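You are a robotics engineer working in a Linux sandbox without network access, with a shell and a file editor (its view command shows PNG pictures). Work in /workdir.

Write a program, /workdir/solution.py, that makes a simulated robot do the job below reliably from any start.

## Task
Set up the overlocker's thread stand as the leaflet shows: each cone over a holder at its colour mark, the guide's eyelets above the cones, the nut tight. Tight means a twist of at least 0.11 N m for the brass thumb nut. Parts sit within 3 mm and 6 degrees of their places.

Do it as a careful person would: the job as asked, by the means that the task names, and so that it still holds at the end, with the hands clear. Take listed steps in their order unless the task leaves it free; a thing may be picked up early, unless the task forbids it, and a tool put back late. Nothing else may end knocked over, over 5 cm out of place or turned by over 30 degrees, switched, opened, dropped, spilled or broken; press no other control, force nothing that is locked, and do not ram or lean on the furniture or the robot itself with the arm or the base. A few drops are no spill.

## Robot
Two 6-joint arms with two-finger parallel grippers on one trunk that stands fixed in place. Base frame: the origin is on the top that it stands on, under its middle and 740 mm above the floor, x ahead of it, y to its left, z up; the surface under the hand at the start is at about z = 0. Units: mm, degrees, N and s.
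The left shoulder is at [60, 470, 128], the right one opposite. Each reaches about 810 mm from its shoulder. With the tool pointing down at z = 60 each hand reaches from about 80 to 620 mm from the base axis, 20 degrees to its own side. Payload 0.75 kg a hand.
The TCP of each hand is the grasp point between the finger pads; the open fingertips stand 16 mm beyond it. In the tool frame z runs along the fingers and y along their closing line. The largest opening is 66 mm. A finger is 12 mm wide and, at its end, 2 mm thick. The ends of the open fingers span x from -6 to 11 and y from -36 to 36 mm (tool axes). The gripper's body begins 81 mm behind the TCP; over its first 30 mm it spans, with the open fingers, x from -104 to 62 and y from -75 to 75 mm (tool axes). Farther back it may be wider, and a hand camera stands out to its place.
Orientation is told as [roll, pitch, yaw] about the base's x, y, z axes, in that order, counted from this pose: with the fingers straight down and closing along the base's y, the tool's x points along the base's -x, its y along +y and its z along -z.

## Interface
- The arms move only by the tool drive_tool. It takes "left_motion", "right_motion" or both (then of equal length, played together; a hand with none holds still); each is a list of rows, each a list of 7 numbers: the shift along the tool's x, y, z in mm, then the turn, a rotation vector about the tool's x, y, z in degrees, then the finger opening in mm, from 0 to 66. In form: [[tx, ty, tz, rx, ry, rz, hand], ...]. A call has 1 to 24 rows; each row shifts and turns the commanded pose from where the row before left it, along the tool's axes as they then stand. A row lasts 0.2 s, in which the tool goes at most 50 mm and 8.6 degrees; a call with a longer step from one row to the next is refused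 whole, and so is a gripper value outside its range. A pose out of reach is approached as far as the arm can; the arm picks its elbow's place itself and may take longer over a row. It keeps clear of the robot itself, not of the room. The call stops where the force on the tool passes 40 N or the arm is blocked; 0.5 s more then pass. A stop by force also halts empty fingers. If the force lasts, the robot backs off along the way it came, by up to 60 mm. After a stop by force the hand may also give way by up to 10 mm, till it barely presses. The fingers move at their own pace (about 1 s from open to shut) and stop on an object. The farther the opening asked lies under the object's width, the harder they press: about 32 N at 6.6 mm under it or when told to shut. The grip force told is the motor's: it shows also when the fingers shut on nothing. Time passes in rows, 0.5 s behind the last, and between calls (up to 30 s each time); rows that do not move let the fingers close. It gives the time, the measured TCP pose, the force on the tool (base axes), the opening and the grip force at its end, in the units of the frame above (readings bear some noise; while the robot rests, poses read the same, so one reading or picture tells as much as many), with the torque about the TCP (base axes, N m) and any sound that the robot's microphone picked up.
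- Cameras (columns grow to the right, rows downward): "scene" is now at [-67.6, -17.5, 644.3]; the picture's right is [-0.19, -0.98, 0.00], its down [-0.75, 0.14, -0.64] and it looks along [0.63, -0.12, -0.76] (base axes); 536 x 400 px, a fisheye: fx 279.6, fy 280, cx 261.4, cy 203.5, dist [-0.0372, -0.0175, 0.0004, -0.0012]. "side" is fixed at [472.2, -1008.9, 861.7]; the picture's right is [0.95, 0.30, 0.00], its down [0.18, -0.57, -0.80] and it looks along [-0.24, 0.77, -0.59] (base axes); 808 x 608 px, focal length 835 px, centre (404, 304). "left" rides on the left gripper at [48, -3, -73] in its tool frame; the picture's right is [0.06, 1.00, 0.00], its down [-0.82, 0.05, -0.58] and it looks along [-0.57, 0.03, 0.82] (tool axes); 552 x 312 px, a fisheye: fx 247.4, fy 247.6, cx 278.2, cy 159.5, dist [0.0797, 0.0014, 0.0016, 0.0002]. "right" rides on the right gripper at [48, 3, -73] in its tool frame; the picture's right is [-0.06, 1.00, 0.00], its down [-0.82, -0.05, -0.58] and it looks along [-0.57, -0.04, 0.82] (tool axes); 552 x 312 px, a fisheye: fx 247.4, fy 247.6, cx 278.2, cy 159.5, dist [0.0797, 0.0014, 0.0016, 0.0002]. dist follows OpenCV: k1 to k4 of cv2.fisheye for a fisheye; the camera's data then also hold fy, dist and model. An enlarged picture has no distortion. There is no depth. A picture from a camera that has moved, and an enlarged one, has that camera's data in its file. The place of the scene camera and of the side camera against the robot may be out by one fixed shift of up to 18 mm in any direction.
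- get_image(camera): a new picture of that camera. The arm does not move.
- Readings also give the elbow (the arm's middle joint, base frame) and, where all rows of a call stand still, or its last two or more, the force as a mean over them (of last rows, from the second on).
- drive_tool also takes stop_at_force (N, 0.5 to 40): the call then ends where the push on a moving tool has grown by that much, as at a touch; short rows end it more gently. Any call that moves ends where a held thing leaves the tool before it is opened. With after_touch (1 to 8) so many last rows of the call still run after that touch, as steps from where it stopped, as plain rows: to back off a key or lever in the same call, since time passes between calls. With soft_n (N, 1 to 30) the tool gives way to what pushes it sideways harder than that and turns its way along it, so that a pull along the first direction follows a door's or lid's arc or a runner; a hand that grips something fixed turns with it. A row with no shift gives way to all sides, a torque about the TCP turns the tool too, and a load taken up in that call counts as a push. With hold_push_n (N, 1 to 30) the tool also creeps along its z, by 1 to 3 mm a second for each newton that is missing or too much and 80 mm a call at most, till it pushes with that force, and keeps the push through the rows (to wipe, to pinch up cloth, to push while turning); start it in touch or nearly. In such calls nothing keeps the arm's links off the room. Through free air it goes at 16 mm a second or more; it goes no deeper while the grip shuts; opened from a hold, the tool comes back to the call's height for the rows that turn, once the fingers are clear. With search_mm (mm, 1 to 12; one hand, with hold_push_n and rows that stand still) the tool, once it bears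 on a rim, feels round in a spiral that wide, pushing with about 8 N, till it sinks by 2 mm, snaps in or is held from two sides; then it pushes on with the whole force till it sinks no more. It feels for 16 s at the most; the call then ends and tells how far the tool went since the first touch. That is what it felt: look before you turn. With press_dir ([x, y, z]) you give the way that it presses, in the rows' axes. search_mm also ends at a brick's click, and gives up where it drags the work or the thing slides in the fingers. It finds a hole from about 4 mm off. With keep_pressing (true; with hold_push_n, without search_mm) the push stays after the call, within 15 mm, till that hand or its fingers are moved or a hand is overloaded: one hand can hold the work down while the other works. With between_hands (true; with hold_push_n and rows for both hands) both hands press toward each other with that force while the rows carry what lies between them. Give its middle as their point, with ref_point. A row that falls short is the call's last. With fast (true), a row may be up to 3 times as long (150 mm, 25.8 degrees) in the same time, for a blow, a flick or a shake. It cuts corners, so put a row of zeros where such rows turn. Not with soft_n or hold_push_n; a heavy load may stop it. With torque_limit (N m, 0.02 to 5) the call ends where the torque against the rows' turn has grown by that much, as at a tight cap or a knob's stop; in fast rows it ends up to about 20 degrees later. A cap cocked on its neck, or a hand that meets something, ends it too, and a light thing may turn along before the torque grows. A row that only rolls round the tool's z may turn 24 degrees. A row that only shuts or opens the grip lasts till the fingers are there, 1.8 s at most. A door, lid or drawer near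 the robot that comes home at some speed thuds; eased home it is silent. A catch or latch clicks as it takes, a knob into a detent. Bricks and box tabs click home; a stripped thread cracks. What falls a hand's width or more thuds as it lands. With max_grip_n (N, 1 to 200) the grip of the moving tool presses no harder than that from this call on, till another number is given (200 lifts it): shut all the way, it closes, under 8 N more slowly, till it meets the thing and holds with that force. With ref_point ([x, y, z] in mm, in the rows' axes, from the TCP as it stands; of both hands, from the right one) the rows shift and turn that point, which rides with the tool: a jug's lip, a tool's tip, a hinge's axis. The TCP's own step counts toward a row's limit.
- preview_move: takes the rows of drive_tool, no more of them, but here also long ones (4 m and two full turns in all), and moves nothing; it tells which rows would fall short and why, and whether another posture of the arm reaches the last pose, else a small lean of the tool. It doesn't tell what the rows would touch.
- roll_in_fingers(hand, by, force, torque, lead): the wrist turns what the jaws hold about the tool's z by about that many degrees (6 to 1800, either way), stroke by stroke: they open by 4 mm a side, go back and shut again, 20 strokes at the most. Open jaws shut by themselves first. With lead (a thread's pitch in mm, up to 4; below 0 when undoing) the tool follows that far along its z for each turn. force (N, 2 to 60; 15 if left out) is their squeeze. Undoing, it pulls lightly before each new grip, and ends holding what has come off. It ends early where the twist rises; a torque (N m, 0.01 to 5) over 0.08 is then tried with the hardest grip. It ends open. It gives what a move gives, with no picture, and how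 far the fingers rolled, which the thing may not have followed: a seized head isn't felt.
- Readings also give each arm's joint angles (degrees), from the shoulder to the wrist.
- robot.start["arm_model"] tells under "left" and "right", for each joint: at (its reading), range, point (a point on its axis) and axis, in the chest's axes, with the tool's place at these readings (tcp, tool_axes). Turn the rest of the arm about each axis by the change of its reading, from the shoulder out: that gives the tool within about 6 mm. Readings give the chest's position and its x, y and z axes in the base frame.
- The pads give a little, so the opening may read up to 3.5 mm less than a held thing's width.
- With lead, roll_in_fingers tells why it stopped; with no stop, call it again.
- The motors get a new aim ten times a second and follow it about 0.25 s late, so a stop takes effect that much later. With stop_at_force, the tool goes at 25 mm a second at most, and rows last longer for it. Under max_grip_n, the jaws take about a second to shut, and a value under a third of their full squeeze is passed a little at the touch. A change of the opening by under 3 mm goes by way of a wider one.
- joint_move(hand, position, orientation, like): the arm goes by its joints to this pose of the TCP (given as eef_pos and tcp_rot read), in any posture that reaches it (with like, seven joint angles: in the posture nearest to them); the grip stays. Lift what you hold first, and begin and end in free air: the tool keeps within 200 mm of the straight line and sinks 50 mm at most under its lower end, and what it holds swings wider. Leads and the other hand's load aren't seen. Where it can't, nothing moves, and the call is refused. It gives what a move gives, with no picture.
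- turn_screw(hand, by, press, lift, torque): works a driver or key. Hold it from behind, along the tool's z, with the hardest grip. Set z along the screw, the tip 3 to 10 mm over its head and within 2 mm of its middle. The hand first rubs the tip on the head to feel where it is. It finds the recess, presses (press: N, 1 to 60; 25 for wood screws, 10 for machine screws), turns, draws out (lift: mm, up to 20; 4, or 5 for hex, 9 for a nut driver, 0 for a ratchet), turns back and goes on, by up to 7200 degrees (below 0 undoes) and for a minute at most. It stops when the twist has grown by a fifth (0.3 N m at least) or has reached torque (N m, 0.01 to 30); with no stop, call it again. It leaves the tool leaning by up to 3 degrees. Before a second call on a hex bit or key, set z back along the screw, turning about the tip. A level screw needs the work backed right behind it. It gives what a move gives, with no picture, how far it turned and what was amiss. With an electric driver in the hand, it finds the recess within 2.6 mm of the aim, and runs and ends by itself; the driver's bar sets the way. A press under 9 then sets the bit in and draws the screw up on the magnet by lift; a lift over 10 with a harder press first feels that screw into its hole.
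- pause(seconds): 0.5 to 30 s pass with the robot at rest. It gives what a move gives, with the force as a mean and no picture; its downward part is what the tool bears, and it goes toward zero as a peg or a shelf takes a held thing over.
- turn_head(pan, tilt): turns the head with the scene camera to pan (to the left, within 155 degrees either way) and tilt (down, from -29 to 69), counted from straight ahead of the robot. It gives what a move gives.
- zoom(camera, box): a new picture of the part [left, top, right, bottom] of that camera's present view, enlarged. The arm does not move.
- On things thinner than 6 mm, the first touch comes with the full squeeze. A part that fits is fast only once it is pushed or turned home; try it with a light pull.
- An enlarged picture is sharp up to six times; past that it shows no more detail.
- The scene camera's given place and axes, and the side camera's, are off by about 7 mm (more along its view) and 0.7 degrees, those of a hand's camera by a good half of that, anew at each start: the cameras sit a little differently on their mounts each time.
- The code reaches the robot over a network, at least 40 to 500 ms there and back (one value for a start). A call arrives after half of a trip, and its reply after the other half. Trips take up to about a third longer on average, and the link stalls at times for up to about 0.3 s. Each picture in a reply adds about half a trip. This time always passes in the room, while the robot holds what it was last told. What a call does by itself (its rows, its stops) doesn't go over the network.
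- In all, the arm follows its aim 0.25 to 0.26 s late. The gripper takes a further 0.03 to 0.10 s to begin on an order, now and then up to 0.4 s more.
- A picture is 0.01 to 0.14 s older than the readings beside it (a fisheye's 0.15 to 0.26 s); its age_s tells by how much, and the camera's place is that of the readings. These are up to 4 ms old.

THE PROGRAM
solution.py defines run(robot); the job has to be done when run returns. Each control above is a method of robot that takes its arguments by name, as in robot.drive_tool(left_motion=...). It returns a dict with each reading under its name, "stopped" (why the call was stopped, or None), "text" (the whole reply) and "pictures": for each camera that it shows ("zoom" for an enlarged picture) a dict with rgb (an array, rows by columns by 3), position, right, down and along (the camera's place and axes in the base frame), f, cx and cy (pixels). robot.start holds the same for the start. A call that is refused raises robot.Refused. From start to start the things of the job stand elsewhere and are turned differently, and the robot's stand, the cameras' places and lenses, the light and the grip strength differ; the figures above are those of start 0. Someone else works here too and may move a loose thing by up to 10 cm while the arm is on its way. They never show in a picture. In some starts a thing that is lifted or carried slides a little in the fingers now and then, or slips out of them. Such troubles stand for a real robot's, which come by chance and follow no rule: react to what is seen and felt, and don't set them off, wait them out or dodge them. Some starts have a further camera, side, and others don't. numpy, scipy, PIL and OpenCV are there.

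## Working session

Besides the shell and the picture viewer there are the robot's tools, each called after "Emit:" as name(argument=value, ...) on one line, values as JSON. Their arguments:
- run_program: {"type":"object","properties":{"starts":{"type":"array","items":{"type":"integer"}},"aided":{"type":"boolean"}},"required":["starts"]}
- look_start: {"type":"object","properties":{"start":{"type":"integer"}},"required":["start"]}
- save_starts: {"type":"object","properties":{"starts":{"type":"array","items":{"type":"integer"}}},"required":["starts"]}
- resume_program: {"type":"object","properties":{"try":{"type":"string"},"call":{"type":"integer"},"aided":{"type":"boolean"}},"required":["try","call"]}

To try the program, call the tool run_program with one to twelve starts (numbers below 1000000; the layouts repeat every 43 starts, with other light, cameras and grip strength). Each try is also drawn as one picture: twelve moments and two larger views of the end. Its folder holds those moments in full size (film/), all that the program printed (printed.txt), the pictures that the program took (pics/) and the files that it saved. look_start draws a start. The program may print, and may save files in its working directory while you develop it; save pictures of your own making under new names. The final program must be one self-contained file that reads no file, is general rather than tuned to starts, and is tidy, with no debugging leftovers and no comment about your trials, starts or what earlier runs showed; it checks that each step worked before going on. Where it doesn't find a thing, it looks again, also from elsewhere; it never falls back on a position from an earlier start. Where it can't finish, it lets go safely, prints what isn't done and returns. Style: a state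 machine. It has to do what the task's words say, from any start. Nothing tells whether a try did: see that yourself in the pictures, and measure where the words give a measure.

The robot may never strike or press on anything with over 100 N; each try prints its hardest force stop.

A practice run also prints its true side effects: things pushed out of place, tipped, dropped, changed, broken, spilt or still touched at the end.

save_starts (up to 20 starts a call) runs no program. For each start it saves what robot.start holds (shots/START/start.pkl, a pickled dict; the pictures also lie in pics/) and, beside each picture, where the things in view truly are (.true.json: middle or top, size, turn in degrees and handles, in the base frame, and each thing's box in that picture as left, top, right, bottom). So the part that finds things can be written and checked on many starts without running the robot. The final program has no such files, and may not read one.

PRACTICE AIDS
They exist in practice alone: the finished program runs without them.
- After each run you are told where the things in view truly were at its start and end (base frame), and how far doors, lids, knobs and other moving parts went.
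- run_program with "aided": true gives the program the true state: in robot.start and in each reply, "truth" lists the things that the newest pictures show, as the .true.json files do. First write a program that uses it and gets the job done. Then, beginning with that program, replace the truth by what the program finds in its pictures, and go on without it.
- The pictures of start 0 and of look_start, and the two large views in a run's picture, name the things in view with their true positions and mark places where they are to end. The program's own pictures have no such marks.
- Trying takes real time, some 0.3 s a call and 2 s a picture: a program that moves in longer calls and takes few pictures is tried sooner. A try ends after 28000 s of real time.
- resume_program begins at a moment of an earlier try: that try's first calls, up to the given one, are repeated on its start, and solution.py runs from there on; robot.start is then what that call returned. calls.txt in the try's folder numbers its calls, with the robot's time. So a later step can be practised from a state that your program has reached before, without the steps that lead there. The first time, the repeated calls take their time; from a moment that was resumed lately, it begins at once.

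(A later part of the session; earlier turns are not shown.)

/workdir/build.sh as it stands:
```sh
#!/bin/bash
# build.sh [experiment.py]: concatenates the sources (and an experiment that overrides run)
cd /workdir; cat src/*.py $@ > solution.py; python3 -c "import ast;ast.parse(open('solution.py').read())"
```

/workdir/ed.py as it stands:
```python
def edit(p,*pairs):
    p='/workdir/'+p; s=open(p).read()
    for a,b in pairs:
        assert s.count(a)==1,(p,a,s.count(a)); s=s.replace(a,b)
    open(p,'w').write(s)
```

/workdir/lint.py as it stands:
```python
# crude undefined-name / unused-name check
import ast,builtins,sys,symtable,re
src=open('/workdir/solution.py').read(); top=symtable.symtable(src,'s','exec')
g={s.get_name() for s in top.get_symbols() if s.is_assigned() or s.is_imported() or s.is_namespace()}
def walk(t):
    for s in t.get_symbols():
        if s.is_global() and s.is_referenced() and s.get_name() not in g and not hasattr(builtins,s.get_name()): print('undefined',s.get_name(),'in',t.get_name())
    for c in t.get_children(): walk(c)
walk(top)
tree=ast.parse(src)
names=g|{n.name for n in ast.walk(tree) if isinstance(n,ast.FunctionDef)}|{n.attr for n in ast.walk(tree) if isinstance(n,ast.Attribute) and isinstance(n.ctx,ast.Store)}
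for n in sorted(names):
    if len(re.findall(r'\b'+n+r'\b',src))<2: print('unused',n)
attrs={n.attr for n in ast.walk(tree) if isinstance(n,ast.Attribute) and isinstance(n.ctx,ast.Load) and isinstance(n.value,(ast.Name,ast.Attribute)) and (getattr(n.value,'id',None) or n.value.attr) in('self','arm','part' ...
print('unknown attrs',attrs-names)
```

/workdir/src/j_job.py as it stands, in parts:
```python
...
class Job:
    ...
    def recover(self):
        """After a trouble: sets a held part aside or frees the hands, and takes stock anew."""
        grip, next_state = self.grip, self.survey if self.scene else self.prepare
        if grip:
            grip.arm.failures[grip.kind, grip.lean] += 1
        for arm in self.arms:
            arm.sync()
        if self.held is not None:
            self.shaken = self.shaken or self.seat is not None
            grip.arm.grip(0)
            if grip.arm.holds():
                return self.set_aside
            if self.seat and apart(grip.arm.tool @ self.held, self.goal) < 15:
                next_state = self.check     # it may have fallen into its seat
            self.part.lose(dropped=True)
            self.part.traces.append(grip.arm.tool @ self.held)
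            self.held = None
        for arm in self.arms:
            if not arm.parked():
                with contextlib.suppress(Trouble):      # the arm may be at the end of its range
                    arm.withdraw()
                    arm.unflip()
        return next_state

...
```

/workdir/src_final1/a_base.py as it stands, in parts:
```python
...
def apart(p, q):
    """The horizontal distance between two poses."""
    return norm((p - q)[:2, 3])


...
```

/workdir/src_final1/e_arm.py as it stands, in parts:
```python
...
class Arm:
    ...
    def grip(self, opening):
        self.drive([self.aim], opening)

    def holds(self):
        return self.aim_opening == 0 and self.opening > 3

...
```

```bash
cd /workdir; for s in 304 309; do echo == $s; cat runs/061_start$s/printed.txt; grep -v "^ " runs/061_start$s/log.txt | tail -70 | cut -c1-170; done; cat x/harness.py
```

```text
== 304
#90 faked
#111 insert: nothing bears the upper mast
#138 stack [] 0.34
#342 end t476 calls 342 seated 0 troubles {'insert': 1}
#0 t0 r0 prepare
#7 t8 r9 survey
#9 t11 r10 take_stock
#21 t11 r33 calibrate
#62 t78 r103 choose
#62 t78 r103 fetch LOWER left lean 0 turn 0 from [281. 284.   4.] to [370. 250.   0.] RELAY axis [0. 0. 1.] -> [0. 0. 1.] pinch [ 0.  0. 75.]
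#74 t99 r131 carry
#75 t103 r139 align
#79 t106 r149 set_down
#82 t111 r156 release
#86 t117 r163 survey
#89 t122 r171 take_stock
#90 t122 r174 choose
PRINT faked
#90 t122 r174 fetch UPPER left lean 10 turn 270 from [281. 214.   4.] to [197. -51. 106.] 
#100 t140 r194 carry
#101 t146 r203 align
#105 t149 r211 insert
PRINT insert: nothing bears the upper mast
#111 t159 r222 recover
#114 t162 r226 set_aside
#115 t164 r228 carry
#116 t168 r233 align
#120 t171 r240 set_down
#129 t186 r256 release
#133 t192 r261 survey
#137 t199 r270 take_stock
PRINT stack [] 0.34
#148 t199 r296 choose
#148 t199 r296 search
#342 t476 r1192 choose
PRINT end t476 calls 342 seated 0 troubles {'insert': 1}
== 309
#90 faked
#111 insert: nothing bears the upper mast
#136 stack [] 0.18
#372 end t646 calls 372 seated 0 troubles {'insert': 1}
#0 t0 r0 prepare
#7 t9 r9 survey
#9 t12 r12 take_stock
#21 t12 r38 calibrate
#62 t90 r118 choose
#62 t90 r118 fetch LOWER left lean 0 turn 0 from [391. 284.   4.] to [241. 414.   0.] RELAY axis [0. 0. 1.] -> [0. 0. 1.] pinch [ 0.  0. 75.]
#74 t113 r152 carry
#75 t117 r159 align
#79 t121 r168 set_down
#82 t126 r175 release
#86 t133 r184 survey
#89 t138 r190 take_stock
#90 t138 r193 choose
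PRINT faked
#90 t138 r193 fetch UPPER left lean 20 turn 270 from [390. 214.   4.] to [305. -50. 106.] 
#100 t158 r212 carry
#101 t164 r220 align
#105 t168 r230 insert
PRINT insert: nothing bears the upper mast
#111 t179 r243 recover
#114 t182 r246 set_aside
#115 t185 r250 carry
#116 t190 r256 align
#120 t194 r263 set_down
#128 t208 r279 release
#132 t215 r284 survey
#135 t222 r290 take_stock
PRINT stack [] 0.18
#146 t222 r322 choose
#146 t222 r322 search
#372 t646 r1335 choose
PRINT end t646 calls 372 seated 0 troubles {'insert': 1}


# ---- development harness: logs, checkpoints
import pickle,sys,types,time,os,traceback
np.set_printoptions(precision=2,suppress=True,linewidth=190)
_m=types.ModuleType('sol'); sys.modules['sol']=_m
for _n,_c in list(globals().items()):
    if isinstance(_c,type) and _c.__module__==__name__: _c.__module__='sol'; setattr(_m,_n,_c)
_FIX={n:v for n,v in globals().items() if isinstance(v,(Kind,Shape))}; _FIX.update({'c'+k:v for k,v in CONES.items()})
_FIX.update({f'{n}_lying{i}':f for n,v in _FIX.items() if isinstance(v,PartKind) for i,f in enumerate(v.fallen)})
_FIX.update({'s'+n:v.shape for n,v in _FIX.items() if isinstance(v,Kind)})
_FIX.update({'mate'+k.name:v for k,v in MATES.items()})
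_LOG=open('log.txt','w'); _VIEWS=[]; CTX={}
import builtins
def log(*a): builtins.print(*a,file=_LOG,flush=True)
class Counter:
    def __init__(s,r,n=0): s._r,s.n,s.start,s.Refused,s.t=r,n,r.start,r.Refused,0
    def __getattr__(s,k):
        def call(**kw):
            s.n+=1; r=getattr(s._r,k)(**kw); s.t=r.get('time',s.t); s.last=r
            tx=r.get('text','')
            o=[l[:200] for l in tx.split('\n') if 'ound' in l or 'hear' in l or 'reach' in l]
            if r.get('stopped') or o: log('   !!',s.n,k,r.get('stopped'),o)
            return r
        return call
def _save(job,state):
    ids={id(v):n for n,v in _FIX.items()}
    class P(pickle.Pickler):
        def persistent_id(s,o): return 'robot' if o is job.robot else ids.get(id(o))
    h=job.head; keep=dict(h.__dict__); h.maps={}; h.soft=None; h.view=None; h.news=1.0; h.memory={k:v.astype(np.float16) for k,v in h.memory.items()}
    for a in job.arms: a.lens.rgb=a.lens.tones=None; a.reply={k:v for k,v in a.reply.items() if k not in('pictures','truth')}
    os.makedirs('ck',exist_ok=True); P(open(f'ck/{job.robot.n}.pkl','wb')).dump((job,state)); h.__dict__.update(keep)
def _load(path,robot):
    class U(pickle.Unpickler):
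        def persistent_load(s,n): return robot if n=='robot' else _FIX[n]
    return U(open(path,'rb')).load()
def _wrap(cls,name,after,before=None):
    f=getattr(cls,name)
    def g(s,*a,**k):
        b=before(s,*a,**k) if before else None; r=f(s,*a,**k); after(s,r,b,*a,**k); return r
    g.__name__=name; setattr(cls,name,g)
def _found(s,r,b,shape,guess,*a,**k):
    nm=[n for n,v in _FIX.items() if v is shape][0]
    log(f'   find#{s.arm.robot.n} {nm} {r.support:.2f} n{r.count}',untwist(inv(guess)@r.pose))
    if CTX.get('views'): _VIEWS.append(dict(n=s.arm.robot.n,name=nm,view={**s.view.__dict__,'rgb':s.view.rgb.astype(np.uint8),'tones':None},cam=s.camera,pose=r.pose,guess=guess,mount=s.arm.mount,opening=s.opening,state=CTX['state'],support=r.support))
_wrap(Sight,'find',_found)
_wrap(Sight,'fix_stand',lambda s,r,b,*a:log('   stand',r,untwist(inv(b)@s.camera)),lambda s,*a:s.camera)
_wrap(Sight,'fix_fingers',lambda s,r,b:log('   fingers',r,untwist(inv(s.arm.told_mount)@s.arm.mount)))
def _creep(s,r,b,point,target,gap,tolerance): log(f'   creep {r} calls {s.robot.n-b[0]}',b[1],'->',apply(s.tool,point)-target)
_wrap(Arm,'creep',_creep,lambda s,point,target,**k:(s.robot.n,apply(s.tool,point)-target))
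def _pos(s):
    j=CTX['job']; return (untwist(inv(pose([*j.goal[:2,3],0],j.goal[:3,:3]))@s.tool@j.held) if j.held is not None else s.tool[:3,3].round(1))
_wrap(Arm,'lower',lambda s,r,b,d:log(f'   lower {d:.1f}',_pos(s),'F',s.force,'g',s.opening))
_wrap(Arm,'stir',lambda s,r,b,p,rad,ph:log(f'   stir {rad}',_pos(s),'F',s.force))
_wrap(Arm,'move',lambda s,r,b,*c,**k:log(f'   move#{s.robot.n} {s.hand[0]} {len(c)}',c[-1][:3,3].round(),'err',(s.tool-c[-1])[:3,3].round(1),f'slack {s.slack(s.tool):.0f} g {s.opening}'))
_wrap(Eye,'misses',lambda s,r,b,k,w,c:r and log('   head misses',k.name,w[:2,3]))
def _nm(k): return [n for n,v in _FIX.items() if v is k][0]
_wrap(Eye,'find',lambda s,r,b,k,n,*a:n and log(f'   {s.name} finds#{s.robot.n}',_nm(k),[(round(sp,2),*w[:3,3].round().tolist(),round(yaw_of(w))) for sp,w in r]))
_wrap(Scene,'seek_fallen',lambda s,r,b,e,k,fs,g:log(f'   {e.name} fallen#{e.robot.n}',_nm(k),len(fs),f'{r[0].support:.2f}',*(() if r[0].pose is None else (r[0].pose[:3,3].round(),'axis',r[0].pose[:3,2]))))
_wrap(Eye,'polish',lambda s,r,b,k,g,c:log(f'   polish#{s.robot.n}',g[:3,3].round(),g[:3,2],f'-> {r.support:.2f}',r.pose[:3,3].round(),r.pose[:3,2]))
def _examined(s,r,b,kind,guess,*a,**k):
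    if CTX['state']=='check': log(f'   HEAD#{s.robot.n} {kind.name} {r.support:.2f} n{r.count}',untwist(inv((CTX['job'].seat or types.SimpleNamespace(pose=guess)).pose)@r.pose))
    if CTX.get('views'): _VIEWS.append(dict(n=s.robot.n,name='s'+_nm(kind),eye=s.name,cam=s.camera,pose=r.pose,guess=guess,state=CTX['state'],support=r.support))
_wrap(Eye,'examine',_examined)
_wrap(Arm,'wind',lambda s,r,b,t,q:log(f'   wind#{s.robot.n} {r}',(s.tool-t[-1])[:3,3].round(1),s.opening))
Arm.force=property(lambda s:vec(*s.reply[s.hand+'_ft_force']))
def print(*a):
    import builtins; j=CTX.get('job'); t=' '.join(map(str,a))[:260]; builtins.print(f'#{j.robot.n if j else 0}',t); log('PRINT',t)
def drive_job(job,state,stop=None):
    CTX['job']=job; t0=time.time()
    while state:
        n=state.__name__; CTX['state']=n
        if n in('fetch','tighten','straighten','recover','align','finish','search','choose','centre','check'): _save(job,n)
        g=job.grip
        log(f'#{job.robot.n} t{job.robot.t:.0f} r{time.time()-t0:.0f} {n}',*((_nm(g.kind),g.arm.hand,'lean',g.lean,'turn',round(g.turn),'from',job.part.pose[:3,3].round(),'to',job.goal[:3,3].round(),'' if job.seat else f'RELAY axis {job.part.pose[:3,2]} -> {job.goal[:3,2]} pinch {g.pinch}') if n=='fetch' else ()))
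        if n==stop or CTX.get('stop') or time.time()-t0>CTX.get('limit',6000) or sum(job.troubles.values())>CTX.get('most',9): break
        try: state=job.step(state)
        except Exception: print(traceback.format_exc()[-250:]); log(traceback.format_exc()); break
    print('end',f't{job.robot.t:.0f} calls {job.robot.n} seated',sum(p.seat is not None for p in job.scene.parts),'troubles',dict(job.troubles))
    if _VIEWS: pickle.dump(_VIEWS,open('views.pkl','wb'))
def begin(robot):
    r=Counter(robot)
    if robot.start.get('time',0)>0:
        path=open('/workdir/resume.txt').read().strip(); job,n=_load(path,r); job.troubles.clear(); r.n=int(os.path.basename(path)[:-4]); CTX['job']=job
        if n=='choose' and job.head.view is None: pass
        return job,getattr(job,n)
    job=Job(r); return job,job.prepare
def run(robot):
    CTX['views']=True
    drive_job(*begin(robot))
```

```bash
cd /workdir && sed -n '/PRINT stack/,$p' runs/061_start304/log.txt | grep -v "move#" | cut -c1-190 | head -70; cat src/i_scene.py
```

```text
PRINT stack [] 0.34
   scene finds#144 LOWER []
   scene fallen#148 LOWER 2 0.47 [ 375. -203.   11.] axis [-0.03 -0.    1.  ]
#148 t199 r296 choose
#148 t199 r296 search
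   scene finds#156 LOWER []
   scene fallen#160 LOWER 2 0.38 [ 398. -174.   18.] axis [-0.08  0.04  1.  ]
   right fallen#167 LOWER 12 0.33 [ 434. -189.   47.] axis [-0.41 -0.14  0.9 ]
   polish#168 [ 434. -189.   47.] [-0.41 -0.14  0.9 ] -> 0.69 [ 402. -186.  157.] [-0.44 -0.15  0.88]
   polish#169 [ 425. -178.   59.] [-0.38 -0.2   0.9 ] -> 0.61 [ 416. -185.   79.] [-0.38 -0.12  0.92]
   polish#170 [ 386. -189.    9.] [ 0.78 -0.04  0.62] -> 0.00 [ 383. -190.   24.] [ 0.98 -0.04  0.17]
   right fallen#198 LOWER 12 0.60 [  96. -108.   26.] axis [0.17 0.73 0.66]
   polish#199 [  96. -108.   26.] [0.17 0.73 0.66] -> 0.00 [ 95. -92.   1.] [0.12 0.87 0.48]
   polish#200 [125.  62.  62.] [ 0.14 -0.8   0.59] -> 0.00 [125.  60.  63.] [ 0.14 -0.8   0.58]
   polish#201 [ 228. -121.   22.] [-0.11  0.97  0.23] -> 0.00 [ 216. -121.    5.] [-0.38  0.83 -0.41]
   polish#202 [218. -25.  38.] [ 0.1  -0.99 -0.13] -> 0.00 [195. -50. 169.] [-0.01 -0.99  0.11]
   polish#203 [  91. -113.   38.] [0.13 0.86 0.49] -> 0.00 [ 107. -113.   74.] [0.02 1.   0.09]
   polish#204 [  95. -149.   56.] [-0.05  0.98 -0.2 ] -> 0.00 [  97. -149.    6.] [ 0.  1. -0.]
   polish#205 [196. -68.  17.] [-0.01 -0.01  1.  ] -> 0.69 [193. -61.  51.] [-0.06 -0.2   0.98]
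   polish#206 [210. -21.  92.] [ 0.05 -0.96 -0.27] -> 0.69 [211. -15.  78.] [ 0.04 -0.98 -0.18]
   polish#207 [ 215. -110.   69.] [-0.04  0.98  0.2 ] -> 0.62 [ 212. -119.   74.] [-0.08  0.9   0.44]
   polish#208 [197. -65.  20.] [-0.   -0.01  1.  ] -> 0.00 [190. -81. 132.] [-0.15 -0.42  0.89]
   polish#209 [ 106. -122.   62.] [0.09 0.93 0.37] -> 0.00 [  99. -127.    8.] [0.05 0.98 0.19]
   polish#210 [ 215. -133.   69.] [-0.02  1.    0.09] -> 0.00 [ 196. -150.  164.] [ 0.01  1.   -0.1 ]
   polish#211 [133.  11.  57.] [ 0.   -0.02  1.  ] -> 0.00 [134.   9.  55.] [ 0.01 -0.02  1.  ]
   polish#212 [135.  48.  37.] [-0.    0.02  1.  ] -> 0.00 [136.  43.  50.] [ 0.02 -0.07  1.  ]
   polish#213 [  95. -125.   23.] [0.01 1.   0.06] -> 0.00 [  89. -129.   31.] [-0.01  1.   -0.04]
   polish#214 [ 210. -148.   25.] [-0.13  0.99  0.04] -> 0.00 [ 202. -159.   58.] [-0.04  0.98  0.2 ]
   polish#215 [309.  78. -11.] [-0.07 -0.99  0.1 ] -> 0.44 [270.  29.  62.] [-0.15 -0.89  0.44]
   polish#216 [104.  -2.  31.] [-0.02 -1.   -0.08] -> 0.00 [99. -3. 22.] [-0.04 -0.99 -0.15]
   polish#217 [149. -30.  75.] [-0.2   0.97  0.13] -> 0.00 [146. -44. 149.] [-0.14  0.98 -0.15]
   polish#218 [ 109. -114.   52.] [-0.07  0.97 -0.25] -> 0.00 [  98. -111.    6.] [0.06 0.97 0.22]
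   polish#219 [132.  93.  23.] [ 0.14 -0.78  0.62] -> 0.60 [168. 106.  26.] [-0.06 -0.62  0.78]
   polish#220 [145. -18.  58.] [-0.02 -0.37  0.93] -> 0.00 [148. -22.  66.] [-0.02 -0.37  0.93]
   polish#221 [ 107. -105.   76.] [0.18 0.67 0.72] -> 0.00 [ 95. -94.  -1.] [0.13 0.86 0.5 ]
   polish#222 [145. -24.  69.] [-0.13 -0.46  0.88] -> 0.00 [138. -25.  65.] [-0.26 -0.4   0.88]
   scene finds#231 LOWER []
   scene fallen#235 LOWER 2 0.37 [129. -83.  15.] axis [-0.1   0.05  0.99]
   right fallen#263 LOWER 12 0.59 [ 221. -116.   20.] axis [-0.1   0.97  0.22]
   polish#264 [ 221. -116.   20.] [-0.1   0.97  0.22] -> 0.00 [ 216. -120.   41.] [-0.05  1.   -0.  ]
   polish#265 [213.   4.  27.] [ 0.04 -1.   -0.09] -> 0.00 [218.  -7.  16.] [-0.   -1.    0.01]
   polish#266 [221.   4.  33.] [-0.17 -0.94  0.3 ] -> 0.00 [215.  -3.  47.] [-0.14 -0.89  0.44]
   polish#267 [212.  20.  52.] [ 0.1  -0.93 -0.36] -> 0.00 [207.  47.  23.] [ 0.08 -0.98 -0.19]
   polish#268 [191. -69.  57.] [-0.38 -0.27  0.89] -> 0.56 [194. -66.  61.] [-0.38 -0.29  0.88]
   polish#269 [209. -57.  17.] [-0.38 -0.23  0.9 ] -> 0.50 [211. -50.  37.] [-0.42 -0.36  0.84]
   polish#270 [133.  -9.  48.] [-0.13 -0.44  0.89] -> 0.00 [105. -63. 151.] [0.03 0.17 0.98]
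   polish#271 [135. -15.  23.] [-0.1  -0.34  0.94] -> 0.00 [136. -26.  61.] [-0.14 -0.41  0.9 ]
   polish#272 [ 196. -173.   74.] [-0.11  0.96  0.27] -> 0.00 [ 254. -185.   88.] [-0.26  0.9   0.34]
   polish#273 [ 114. -106.   56.] [-0.01 -0.02  1.  ] -> 0.00 [ 114. -111.   75.] [-0.02 -0.03  1.  ]
   polish#274 [198. -60.  95.] [ 0.09 -0.92 -0.37] -> 0.00 [200. -56.  91.] [ 0.01 -0.99 -0.11]
   polish#275 [204. -50.  66.] [-0.03 -1.    0.04] -> 0.00 [213. -53.  60.] [-0.08 -1.    0.02]
   polish#276 [194. -44. 107.] [ 0.04 -0.96 -0.29] -> 0.00 [218. -56. 136.] [-0.23 -0.88 -0.41]
   polish#277 [208. -50.  67.] [-0.07 -1.    0.01] -> 0.00 [203. -52.  81.] [-0.01 -0.99 -0.15]
   polish#278 [ 197. -121.   81.] [ 0.16  0.98 -0.09] -> 0.00 [ 182. -127.  123.] [ 0.31  0.9  -0.31]
   polish#279 [103. -39.  15.] [-0.01  0.31  0.95] -> 0.00 [ 97. -26.  -4.] [0.03 0.37 0.93]
   polish#280 [ 113. -115.   62.] [-0.01 -0.02  1.  ] -> 0.00 [ 110. -139.  165.] [-0.02 -0.11  0.99]
   polish#281 [185. -56.  72.] [-0.28 -0.7   0.66] -> 0.49 [182. -67.  68.] [-0.27 -0.33  0.9 ]
   polish#282 [105. -40.  61.] [-0.01 -0.04  1.  ] -> 0.58 [ 98. -26.  25.] [ 0.03 -0.32  0.95]
   polish#283 [224.  -2.  15.] [-0.05 -0.97  0.24] -> 0.00 [218. -13.  18.] [ 0.03 -1.   -0.08]
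   polish#284 [221. -79.  34.] [ 0.07  0.96 -0.27] -> 0.00 [221. -81.  37.] [ 0.02  0.82 -0.57]
   polish#285 [103. -55.  63.] [0.02 0.83 0.56] -> 0.00 [103. -67. 111.] [0.03 0.14 0.99]
   polish#286 [240. -33.  38.] [-0.51 -0.59  0.63] -> 0.41 [213. -23.  25.] [-0.26 -0.66  0.71]
   polish#287 [98.  4. 40.] [ 0.02 -0.75  0.66] -> 0.00 [98. -2. 21.] [ 0.01 -0.94  0.35]
   scene finds#296 LOWER [(0.62, -47.0, -1.0, 0.0, -86)]
   scene fallen#300 LOWER 2 0.64 [ 384. -110.   27.] axis [-0.02  0.03  1.  ]
   right fallen#327 LOWER 12 0.65 [406. -14.  39.] axis [-0.01 -0.44  0.9 ]
   polish#328 [406. -14.  39.] [-0.01 -0.44  0.9 ] -> 0.69 [410. -25.  41.] [-0.08 -0.38  0.92]
   polish#329 [ 393. -187.   31.] [0.   0.02 1.  ] -> 0.69 [ 402. -193.   85.] [-0.12  0.07  0.99]
   polish#330 [409.  24.  19.] [-0.03 -0.54  0.84] -> 0.63 [407. -60. 112.] [-0.11 -0.48  0.87]
   polish#331 [ 394. -183.   46.] [0.38 0.21 0.9 ] -> 0.00 [ 386. -222.  171.] [0.05 0.61 0.79]
# ------------------------------------------------------------------ what is known of the table

STEPS = ([HOLDER], list(CONES.values()), [LOWER], [UPPER], [GUIDE], [NUT])
KINDS = tuple(itertools.chain(*STEPS))
STACK = (LOWER, UPPER, GUIDE)       # each fits closely into or onto the one before


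class Part:
    """A loose part: where it is (None while that is unknown), and the seat that it fills."""

    def __init__(self, kind):
        self.kind, self.pose, self.seat = kind, None, None
        self.cleared = False        # it can still be fetched when its turn comes
        self.dropped = False        # it may have fallen over, or onto other things
        self.doubts = 0             # how often it could not be fetched from where it was seen
        self.searches = self.moves = 0
        self.last, self.traces = None, []   # where it last stood, and poses near which it may be

    def lose(self, dropped=False):
        if self.pose is not None:
            self.last, self.traces = None if self.astray() else self.pose, [self.pose]
        self.pose = self.seat = None
        self.cleared, self.dropped = False, self.dropped or dropped

    def doubt(self):
        self.doubts += 1
        self.lose()

    def put(self, where):
        self.pose, self.cleared, self.dropped = where, False, where[2, 2] < 0.99
        self.doubts, self.searches, self.moves = 0, 0, self.moves + 1

    def place(self, seen):
        self.pose = seen
        if not self.astray():
            self.pose = upright(*seen[:3, 3], yaw_of(seen))

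    def astray(self):
        """Whether it has come to rest in another way than standing on the table."""
        known = self.pose is not None
        return known and self.dropped and (self.pose[2, 2] < 0.995 or self.pose[2, 3] > 7)

    def least_support(self):
        """How well a find must fit to be taken for this part."""
        return 0.76 - 0.15 * min(self.searches, 1) + 0.05 * self.doubts


class Seat:
    def __init__(self, kind, where):
        self.kind, self.pose = kind, where
        self.step = next(i for i, kinds in enumerate(STEPS) if kind in kinds)


class Scene:
    """The stand with its seats, the loose parts, and the fixtures that are in the way."""

    def __init__(self, arms, stand, marks):
        self.stand, self.robot_body = stand, (robot_shape(arms), np.eye(4))
        self.bounds = [self.robot_body, (wall_shape(), stand)]
        self.fixtures = {PLATE: (PLATE.shape, stand)}
        self.parts = [Part(kind) for kind in (HOLDER,) * 3 + KINDS]
        places = [(HOLDER, PIN_X, y) for y in PIN_YS[::-1]]
        places += [(CONES[tint], PIN_X, y) for tint, y in zip(marks, PIN_YS)]
        places += [(kind, 0, 0) for kind in (LOWER, UPPER, GUIDE, NUT)]
        self.seats = [Seat(kind, stand @ pose((x, y, kind.seat))) for kind, x, y in places]

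    def part_of(self, kind):
        return next(part for part in self.parts if part.kind is kind)

    def open_seats(self):
        return [seat for seat in self.seats if all(part.seat is not seat for part in self.parts)]

    def loose(self, kind):
        return [part for part in self.parts
                if part.kind is kind and part.pose is not None and not part.seat]

    def lost(self, kinds=KINDS):
        return [part for part in self.parts if part.kind in kinds and part.pose is None]

    def things(self, without=None):
        """The shape and pose of all that is on the table."""
        return [*self.fixtures.values()] + [(part.kind.shape, part.pose) for part in self.parts
                                            if part is not without and part.pose is not None]

    def room(self, without=None):
        return Room(self.bounds + self.things(without))

    def room_at(self, step):
        """What will be in the way at a step, when the parts before it are in their seats."""
        seated = [(seat.kind.shape, seat.pose) for seat in self.seats if seat.step < step]
        return Room([*self.bounds, *self.fixtures.values(), *seated])

    def landmark(self, held=None):
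        """The plate and the parts that stand firmly on it as one shape, and all other things."""
        shape = Shape().add(PLATE.shape)
        others = [thing for kind, thing in self.fixtures.items() if kind is not PLATE]
        for part in self.parts:
            if part.seat and part.kind not in MATES:
                shape.add(part.kind.shape, (inv(self.stand) @ part.pose)[:3, 3])
            elif part.pose is not None and part is not held:
                others.append((part.kind.shape, part.pose))
        return shape, others

    def free(self, places):
        """Those of the places on the table that no known thing stands on."""
        room = self.room()
        return np.concatenate([some[room.distance(some + 5 * UP, table=False) > 2]
                               for some in np.array_split(places, 1 + len(places) // 5000)])

    def floor(self, places):
        """The places on the table, or on the plate where that covers it."""
        off = np.abs(apply(inv(self.stand), places) - PLATE_MIDDLE)
        return np.c_[places[:, :2], PLATE_TOP * np.all(off[:, :2] < PLATE_SIZE[:2] / 2, 1)]

    def verify(self, eye):
        """Forgets the places of the loose parts that a camera does not see there any more."""
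        for part in self.parts:
            standing = part in self.loose(part.kind) and not part.astray()
            if standing and eye.misses(part.kind, part.pose, self.things(part)):
                part.lose()

    def verify_stack(self, eye):
        """Forgets the uppermost part of the stack if a camera does not see it in its seat any more."""
        for part in [part for part in self.parts if part.kind in STACK and part.seat][-1:]:
            if eye.examine(part.kind, part.pose, self.things(part), SEATED_SIGMA).support < 0.55:
                part.lose(dropped=True)

    def seek(self, eye, thorough=False):
        """Looks in a camera's view for all that has no known place."""
        for kind, shape in ((LEAFLET, LEAFLET.shape), (RACK, EMPTY_RACK)):
            for _, where in eye.find(kind, int(kind not in self.fixtures), self.free, []):
                self.fixtures[kind] = shape, where
                for mast in self.lost(IN_RACK) if kind is RACK else ():
                    mast.pose = where @ IN_RACK[mast.kind]
        for kind in KINDS:
            lost = self.lost([kind])
            finds = eye.find(kind, len(lost), self.free, [self.robot_body] + self.things(),
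                             [part.last for part in lost if part.last is not None])
            for part, (support, where) in itertools.zip_longest(lost, finds, fillvalue=(0, None)):
                if support < 0.9 and (part.dropped or thorough):
                    fallen = self.seek_fallen(eye, kind, kind.fallen[:2], self.floor)[0]
                    if fallen.support > max(support, part.least_support() + 0.12):
                        support, where, part.dropped = fallen.support, fallen.pose, True
                    elif fallen.support > 0.25:
                        part.traces.append(fallen.pose)
                if support > part.least_support():
                    part.pose = where

    def seek_near(self, eye, part, place):
        """Looks in a view from close by for a part that rests in any way near a place."""
        def ground(places):
            return self.floor(places[np.linalg.norm((places - place)[:, :2], axis=1) < 150])

        fits = self.seek_fallen(eye, part.kind, part.kind.fallen, ground)
        seen = fits[0]
        for rough in fits[:-1]:
            if seen.support < 0.85:
                fine = self.resting(part.kind, eye.polish(part.kind, rough.pose, self.things()))
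                seen = fine if fine.support > 0.85 else seen
        if seen.support > part.least_support():
            part.dropped = True
            part.place(seen.pose)

    def seek_fallen(self, eye, kind, forms, ground):
        """Fits of a fallen part that owe no edges to the known parts, from the best to a blank."""
        known = [self.robot_body] + self.things()[len(self.fixtures):]
        masks = [(Silhouette().add(shape, edges=False), at) for shape, at in known]
        fits = []
        for seen in eye.find_fallen(kind, forms, ground, masks + [*self.fixtures.values()]):
            fits.append(self.resting(kind, seen))
            if fits[-1].support > 0.93:
                break
        return sorted(fits, key=lambda f: -f.support) + [Fit(None)]

    def resting(self, kind, seen):
        """The fit of a part, with less support if it floats or lies within other things."""
        gap = abs(self.room().distance(apply(seen.pose, kind.outline)).min())
        return Fit(seen.pose, seen.support * np.interp(gap, (5, 20), (1, 0.6)))
```

```bash
cd /workdir && for s in 302 306 307 308 311 312 313; do echo == $s; grep -E "CROOKED|sunk|PRINT|!!" runs/061_start$s/log.txt | cut -c1-150; done; uptime
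```

```text
== 302
   CROOKED [0, 0, 0, np.float64(7.840675529754952), 0, 0]
   sunk True 16.988164463780947
   CROOKED [0, 0, 0, 0, np.float64(7.848230313974076), 0]
   sunk True 107.31897369734821
   CROOKED [0, 0, 0, 0, np.float64(-9.4448548973736), 0]
   sunk True 177.04061436199333
PRINT end t303 calls 183 seated 3 troubles {}
== 306
   CROOKED [0, 0, 0, 0, np.float64(7.138101675159395), 0]
   sunk True 16.74175727950346
   CROOKED [0, 0, 0, np.float64(-8.380883951269245), 0, 0]
   sunk True 107.95097454247761
   CROOKED [0, 0, 0, np.float64(-8.674977065354849), 0, 0]
   sunk False 179.96012023393854
PRINT inside guide True -8.9
PRINT end t275 calls 187 seated 3 troubles {}
== 307
   CROOKED [0, 0, 0, 0, np.float64(-6.456867811072937), 0]
   sunk False 19.620705451157463
PRINT inside lower mast False -19.3
PRINT align: the lower mast does not sit well in the fingers
PRINT stack [] 0.25
   sunk True 16.02842559793521
   CROOKED [0, 0, 0, 0, np.float64(-6.92789555391868), 0]
   sunk True 107.34312434664284
   CROOKED [0, 0, 0, np.float64(6.741553910433181), 0, 0]
   sunk True 176.42484049624875
PRINT end t545 calls 320 seated 3 troubles {'align': 1}
== 308
   CROOKED [0, 0, 0, np.float64(-9.217915580953493), 0, 0]
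   sunk False 24.137564642112167
PRINT inside lower mast False -14.3
   !! 93 drive_tool stopped in row 5 (left hand): the force on the tool passed its limit at 40 N (the readings are from after the stop); the commanded
PRINT insert: stopped in row 5 (left hand): the force on the tool passed its limit at 40 N (the readings are from after the stop); the commanded pose 
   !! 97 drive_tool stopped in row 5 (left hand): the force on the tool passed its limit at 40 N (the readings are from after the stop); the commanded
PRINT set_aside: stopped in row 5 (left hand): the force on the tool passed its limit at 40 N (the readings are from after the stop); the commanded po
PRINT stack [] 0.21
   sunk True 16.51850967138222
   CROOKED [0, 0, 0, np.float64(-6.923620995788964), 0, 0]
   sunk True 107.61078354528169
   CROOKED [0, 0, 0, 0, np.float64(-8.993612582647543), 0]
   sunk True 177.74104272491797
PRINT end t410 calls 239 seated 3 troubles {'insert': 1, 'set_aside': 1}
== 311
   CROOKED [0, 0, 0, np.float64(9.108660107432208), 0, 0]
   sunk False 21.1385261361726
PRINT inside lower mast True -17.7
   CROOKED [0, 0, 0, 0, np.float64(9.300663342898043), 0]
   sunk True 106.54847225100298
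   CROOKED [0, 0, 0, np.float64(-9.829436556955798), 0, 0]
   sunk True 177.58370936083642
PRINT end t271 calls 202 seated 3 troubles {}
== 312
   CROOKED [0, 0, 0, np.float64(8.008595684242813), 0, 0]
   sunk True 17.453929729623056
   CROOKED [0, 0, 0, np.float64(-6.647409722387438), 0, 0]
   sunk True 109.02127136424697
   CROOKED [0, 0, 0, np.float64(-9.576481035188271), 0, 0]
   sunk True 177.56588420679662
PRINT end t304 calls 190 seated 3 troubles {}
== 313
   CROOKED [0, 0, 0, np.float64(8.418927708130646), 0, 0]
   sunk False 19.82237747276531
PRINT inside lower mast True -18.4
   CROOKED [0, 0, 0, np.float64(-7.283530956145869), 0, 0]
   sunk True 105.96535994371673
   CROOKED [0, 0, 0, 0, np.float64(-6.5907103084256295), 0]
   sunk True 176.06344021482906
PRINT end t269 calls 191 seated 3 troubles {}
 15:50:17 up 21:00,  0 users,  load average: 0.33, 1.13, 1.97
```

```bash
cd /workdir && cat src/f_head.py
```

```text
# ---------------------------------------------------------------------------- finding things

TABLE_X, TABLE_Y = (-100, 700), (-600, 600)
HEAD_VIEWS = ((0, 56), (35, 56), (-35, 56), (0, 40))
FALLEN_SIGMA = (25, 25, 25, 12, 12, 12)     # how far a fallen part may be off a guess
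SEATED_SIGMA = (8, 8, 0.3, 0.2, 0.2, 4)     # and one in its seat


def zoom_on(robot, camera, lens, points, least):
    """An enlarged picture of some points in the camera's frame."""
    pixels = np.clip(lens.project(points), 0, lens.size)
    low, high = pixels.min(0), pixels.max(0)
    half = np.clip((high - low).max(), least, lens.size[1]) / 2
    middle = np.clip((low + high) / 2, half, lens.size - half)
    box = [int(v) for v in (*(middle - half), *(middle + half))]
    return View(robot.zoom(camera=camera, box=box)["pictures"]["zoom"])


def grown(points, margin):
    """Points that lie round the given ones by a margin."""
    return (np.reshape(points, (-1, 1, 3)) + margin * np.r_[np.eye(3), -np.eye(3)]).reshape(-1, 3)


def covered(eye, points, covers):
    """Which points lie behind one of some shapes at their poses."""
    return np.any([shape.hides(apply(inv(at), eye), apply(inv(at), points), 2.0)
                   for shape, at in covers], axis=0)


class Eye:
    """Finds things in a camera's view: by their colours first, then by their edges, enlarged."""

    def __init__(self, robot, name):
        self.robot, self.name = robot, name
        self.view = self.soft = self.camera = self.white = None
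        self.maps, self.blinds = {}, []     # blinds: what rides along and hides a part of the view
        self.news = 1.0                     # 1 where the picture has changed, else less

    def take_picture(self):
        self.view = View(self.robot.get_image(camera=self.name)["pictures"][self.name])
        self.soft, self.maps = cv2.GaussianBlur(self.view.rgb, (0, 0), 0.6), {}

    def pixels(self, points):
        return self.view.project(apply(inv(self.camera), points))

    def colours(self, points):
        return View.sample(self.soft, self.pixels(points)[None])[0]

    def hidden(self, points, covers):
        """The share of some points that the camera does not see."""
        outside = ~self.view.contains(self.pixels(points))
        return np.mean(outside | covered(self.camera[:3, 3], points, covers))

    def table_colour(self):
        points = np.mgrid[100:550:10, -400:400:10, 0:1].reshape(3, -1).T
        return np.median(self.colours(points[self.view.contains(self.pixels(points))]), 0)

    def tint_map(self, tint):
        if tint.startswith("not "):
            return 1 - self.tint_map(tint[4:])
        if tint not in self.maps:
            share = likeness(self.soft, self.white, tint.removeprefix("new "))
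            self.maps[tint] = np.float32(share * self.news if tint.startswith("new ") else share)
        return self.maps[tint]

    def scores(self, kind, places, yaws):
        """How well the picture's colours agree with the thing standing at each place."""
        score = np.ones(len(places))
        cos, sin = np.cos(np.radians(yaws))[:, None], np.sin(np.radians(yaws))[:, None]
        for tint, (x, y, z) in ((tint, points.T) for tint, points in kind.tints.items()):
            hopeful = np.flatnonzero(score > 0.12)
            for i in np.array_split(hopeful, 1 + len(hopeful) // 30000) if len(hopeful) else ():
                turned_x, turned_y = cos[i] * x - sin[i] * y, sin[i] * x + cos[i] * y
                points = np.stack([turned_x, turned_y, 0 * cos[i] + z], -1) + places[i, None]
                score[i] *= View.sample(self.tint_map(tint), self.pixels(points)).mean(1)
        return score

    def proposals(self, kind, ground, count, covers=()):
        """The likeliest poses of a thing; ground takes places to those where a thing can stand."""
        step = 3 if kind.size < 30 else 5 if kind.size < 100 else 7
        places = np.mgrid[slice(*TABLE_X, step), slice(*TABLE_Y, step), 0:1].reshape(3, -1).T
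        places = ground(places.astype(float))
        tint, points = next(iter(kind.tints.items()))
        pixels = self.pixels(places + points.mean(0) * (kind.period > 0, 1, 1))
        nearby = cv2.dilate(self.tint_map(tint), np.ones((5, 5), np.uint8))
        likely = np.concatenate([View.sample(nearby, some[None])[0]
                                 for some in np.array_split(pixels, 6)])
        places = places[(likely > 0.25) & self.view.contains(pixels, 0)]
        if not len(places):
            return []
        sight = places - self.camera[:3, 3]
        turns = [np.degrees(np.arctan2(sight[:, 1], sight[:, 0]))]
        if kind.period:
            span = 24 if kind in (PLATE, LEAFLET) else kind.period / 2
            step = 4 if kind.size > 100 else 10
            turns = [np.full(len(places), yaw) for yaw in np.arange(-span, span, step)]
        scores = np.array([self.scores(kind, places, yaws) for yaws in turns])
        yaws, scores = np.array(turns)[scores.argmax(0), np.arange(len(places))], scores.max(0)
        found = []
        while len(found) < count and scores.max() > 0.1:
            best = scores.argmax()
            guess = upright(*places[best], yaws[best])
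            found += [guess] * int(self.hidden(apply(guess, points), covers) < 0.75)
            scores[np.linalg.norm(places - places[best], axis=1) < 0.7 * kind.size] = 0
        return found

    def examine(self, kind, guess, covers=(), sigma=(15, 15, 1, 0.2, 0.2, 8)):
        """Fits a thing's edges near a guess, in an enlarged picture."""
        back, eye = inv(self.camera), self.camera[:3, 3]
        corners = apply(guess, kind.shape.edges(apply(inv(guess), eye))[:, :3])
        views = [zoom_on(self.robot, self.name, self.view, apply(back, grown(corners, 20)), 80)]
        covers = [(shape, back @ at) for shape, at in covers] + self.blinds
        offsets, lifts = twists(sliding(15, 1.5, 6 * bool(kind.period), 1.5)), [0]
        if isinstance(kind, Fallen):        # it may be tilted, and rest on other things
            offsets, lifts = twists(sliding(28, 2, 12 * bool(kind.period), 3)), [0, 40]
            sigma = FALLEN_SIGMA
        turns = (0, 180) if kind.period and (len(lifts) > 1 or kind is GUIDE) else (0,)
        fits = [Fit(back @ guess)]
        for turn, lift in itertools.product(turns, lifts):
            up = (eye - corners.mean(0)) * lift / (eye - corners.mean(0))[2]
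            middle = back @ shifted(guess, up) @ upright(0, 0, 0, turn)
            fits += [fit(kind.shape, views, middle, sigma, covers, start=start)
                     for start in search(kind.shape, views, middle @ offsets, covers, blur=2, keep=2)]
        best = max(fits, key=lambda f: f.support * (f.count > 20))
        best.pose = self.camera @ best.pose
        return best

    def find(self, kind, count, ground, covers, guesses=()):
        """Up to so many standing things of a kind, as pairs of their support and their pose."""
        found = []
        for guess in [*self.proposals(kind, ground, count + 4, covers), *guesses] if count else ():
            seen = self.examine(kind, guess, covers)
            if seen.support > 0.6 and all(apart(seen.pose, other) > 20 for _, other in found):
                found.append((seen.support, upright(*seen.pose[:2, 3], guess[2, 3], yaw_of(seen.pose))))
            if sum(support > 0.8 for support, _ in found) == count:
                break
        return sorted(found, key=lambda pair: -pair[0])[:count]

    def find_fallen(self, kind, forms, ground, covers):
        """One fit after another of a part that rests in one of some ways."""
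        for form in forms:
            for guess in self.proposals(form, ground, 2, covers):
                seen = self.examine(form, guess, covers)
                yield Fit(seen.pose @ form.rest, seen.support * (seen.count > 0.15 * len(kind.points)))

    def polish(self, kind, guess, covers):
        """Fits a part that may be far off a guess: to the patch of its colour, then to its edges."""
        back = inv(self.camera)
        best, covers = Fit(back @ guess), [(shape, back @ at) for shape, at in covers] + self.blinds
        view = zoom_on(self.robot, self.name, self.view, apply(best.pose, grown(kind.outline, 35)), 80)
        patch = view.showing(np.minimum(3 * likeness(view.rgb, self.white, next(iter(kind.tints))), 1))
        ends = kind.height / 2 * UP + np.outer((0.5, -0.5), kind.spine)
        swings = np.r_[np.zeros((1, 6)), 20 * np.eye(6)[3:], -20 * np.eye(6)[3:]]
        for _ in range(3):
            before = best
            starts = [around(best.pose, pose(end), swings) for end in apply(best.pose, ends)]
            for start in np.concatenate(starts)[1:]:
                rough = fit(kind.shape, [patch], start, FALLEN_SIGMA, covers, (50, 30, 16)).pose
                seen = fit(kind.shape, [view], rough, FALLEN_SIGMA, covers, (10, 5, 2.5, 2))
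                best = max(best, seen, key=lambda f: f.support * (f.count > 20))
            if best.support < before.support + 0.03:
                break
        return Fit(self.camera @ best.pose, best.support * (best.count > 0.28 * len(kind.points)))

    def misses(self, kind, where, covers):
        """Whether a thing that should be in plain view is not there."""
        hidden = self.hidden(apply(where, next(iter(kind.tints.values()))), covers)
        yaw = yaw_of(where) if kind.period else heading(where[:3, 3] - self.camera[:3, 3])
        if hidden > 0.3 or self.scores(kind, where[None, :3, 3], vec(yaw))[0] > 0.25:
            return False
        seen = self.examine(kind, where, covers)
        return seen.support < 0.55 or apart(seen.pose, where) > 7


class Head(Eye):
    def __init__(self, robot):
        super().__init__(robot, "scene")
        self.correction = np.eye(4)     # from the camera's told pose to its true one
        self.table = None               # the table's colour against the plate's
        self.angles, self.memory = None, {}

    def look(self, pan, tilt):
        self.robot.turn_head(pan=pan, tilt=tilt)
        self.take_picture()
        self.camera, self.angles, self.news = self.view.pose @ self.correction, (pan, tilt), 1.0
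        if self.angles in self.memory:
            change = np.log((self.soft + 12) / (self.memory[self.angles] + 12))
            change = np.abs(cv2.GaussianBlur(change, (0, 0), 1) - np.median(change, (0, 1))).max(-1)
            change = cv2.morphologyEx(change, cv2.MORPH_CLOSE, np.ones((7, 7), np.uint8))
            self.news = np.clip(change / 0.05 - 0.8, 0.3, 1)

    def remember(self):
        """Keeps the picture, so that a later one tells what has changed."""
        self.memory[self.angles] = self.soft

    def find_plate(self):
        """The stand's pose, or None. The plate also gives the white and the camera's true tilt."""
        table = self.colours(np.mgrid[100:450:10, -300:300:10, 0:1].reshape(3, -1).T)
        self.white = np.median(table[table.sum(1) > np.percentile(table.sum(1), 90)], 0)
        for guess in self.proposals(PLATE, lambda places: places[places[:, 0] > 80], 3):
            seen = self.examine(PLATE, guess, sigma=(20, 20, 12, 1, 1, 8))
            if seen.support > 0.7:
                stand = upright(*seen.pose[:2, 3], 0, yaw_of(seen.pose))
                self.camera = stand @ inv(seen.pose) @ self.camera
                self.correction = inv(self.view.pose) @ self.camera
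                self.white = np.median(self.colours(apply(stand, PLATE.tints["white"])), 0)
                self.table, self.maps = self.table_colour() / self.white, {}
                return stand
        return None

    def marks(self, stand):
        """The colour of the mark at each pin, from the robot's left to its right."""
        spots = [apply(stand, along_y((y - 10, y, y + 10), MARK_X, PLATE_TOP)) for y in PIN_YS]
        seen = [np.median(self.colours(points), 0) for points in spots]
        return max(itertools.permutations(THREADS),
                   key=lambda order: sum(np.log(likeness(colour, self.white, tint) + 1e-12)
                                         for colour, tint in zip(seen, order)))


class HandEye(Eye):
    """A hand's camera as it stands now. It takes its white from the table's colour."""

    def __init__(self, arm, head):
        super().__init__(arm.robot, arm.hand)
        arm.read(self.robot.pause(seconds=0.5))
        self.take_picture()
        self.camera = arm.tool @ arm.mount
        self.white = self.table_colour() / head.table
        self.blinds = [(finger_solids(arm.opening), inv(arm.mount))]
```

```bash
cd /workdir && python3 - <<'E'
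from ed import edit
edit('src/j_job.py',('''            self.shaken = self.shaken or self.seat is not None
            grip.arm.grip(0)
            if grip.arm.holds():
                return self.set_aside
            if self.seat and apart(grip.arm.tool @ self.held, self.goal) < 15:
                next_state = self.check     # it may have fallen into its seat
''','''            over_seat = self.seat is not None and apart(grip.arm.tool @ self.held, self.goal) < 15
            self.shaken = self.shaken or over_seat
            grip.arm.grip(0)
            if grip.arm.holds():
                return self.set_aside
            if over_seat:
                next_state = self.check     # it may have fallen into its seat
'''))
E
grep -n "def apart" -A4 src/*.py
for k in "lower mast" "upper mast" "guide"; do echo $k; grep -h "HEAD#[0-9]* $k" runs/05*/log.txt runs/06*/log.txt | sed "s/.*$k //" | awk '{print $1}' | sort -n | tr '\n' ' '; echo; done; ls runs | sed 's/.*start//' | sort -n | uniq | tr '\n' ' '
```

```text
src/a_base.py:99:def apart(p, q):
src/a_base.py-100-    """The horizontal distance between two poses."""
src/a_base.py-101-    return norm((p - q)[:2, 3])
src/a_base.py-102-
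src/a_base.py-103-
lower mast
0.76 0.81 0.82 0.83 0.83 0.83 0.84 0.84 0.84 0.85 0.85 0.85 0.85 0.85 0.85 0.85 0.85 0.85 0.86 0.87 0.87 0.87 0.87 0.87 0.88 0.88 0.88 0.88 0.88 0.88 0.88 0.88 0.88 0.89 0.89 0.89 0.90 0.90 0.90 0.90 0.90 0.91 0.91 0.92 0.92 0.92 0.92 0.93 0.93 0.93 0.93 0.93 0.93 0.93 0.94 0.94 0.94 0.95 0.95 0.95 0.95 0.97 0.97 0.97 0.98 0.98 0.99 
upper mast
0.77 0.79 0.79 0.79 0.80 0.81 0.81 0.82 0.82 0.82 0.83 0.83 0.83 0.83 0.83 0.84 0.84 0.84 0.84 0.84 0.84 0.84 0.85 0.85 0.85 0.85 0.85 0.86 0.86 0.86 0.86 0.86 0.87 0.87 0.87 0.87 0.87 0.87 0.88 0.88 0.88 0.88 0.88 0.88 0.88 0.88 0.88 0.89 0.89 0.89 0.90 0.90 0.90 0.90 0.91 0.91 0.91 0.91 0.92 0.92 0.93 0.93 0.93 0.93 0.94 0.94 0.94 
guide
0.94 0.94 0.94 0.95 0.95 0.95 0.96 0.96 0.96 0.96 0.96 0.96 0.96 0.96 0.96 0.96 0.96 0.96 0.96 0.96 0.96 0.97 0.97 0.97 0.97 0.97 0.97 0.97 0.97 0.97 0.97 0.97 0.97 0.97 0.97 0.97 0.97 0.97 0.97 0.97 0.97 0.97 0.97 0.97 0.98 0.98 0.98 0.98 0.98 0.98 0.98 0.98 0.98 0.98 0.98 0.98 0.98 0.98 0.98 0.98 0.98 0.98 0.98 0.98 0.99 0.99 
0 1 2 3 4 5 6 7 8 9 10 11 12 13 14 15 16 17 18 19 20 21 22 23 24 25 26 27 28 29 30 31 32 33 34 35 36 37 38 39 40 41 43 45 46 47 48 49 50 51 52 53 54 55 56 57 59 62 86 87 88 89 90 92 99 101 102 104 105 106 129 131 132 135 136 137 138 139 140 141 143 146 150 151 152 153 154 155 156 157 158 172 173 174 175 176 177 178 179 180 181 182 183 184 185 186 187 188 189 190 191 192 193 194 195 196 197 198 199 200 201 215 216 217 218 219 220 221 222 223 258 260 261 264 265 267 268 270 274 278 279 284 302 303 304 305 306 307 308 309 310 311 312 313 
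```

```bash
cd /workdir && sed -i 's/SEATED_SIGMA).support < 0.55:/SEATED_SIGMA).support < 0.6:/' src/i_scene.py && ./build.sh && awk 'length>105 {print FNR": "length}' solution.py; python3 lint.py; wc -l solution.py; md5sum solution.py; grep -n "open(\|pickle\|CTX\|truth" solution.py; rm -rf src_final2; cp -r src src_final2
```

```text
unknown attrs set()
2533 solution.py
ed3a8cad7468880a2376d3df4a3a5ad2  solution.py
```

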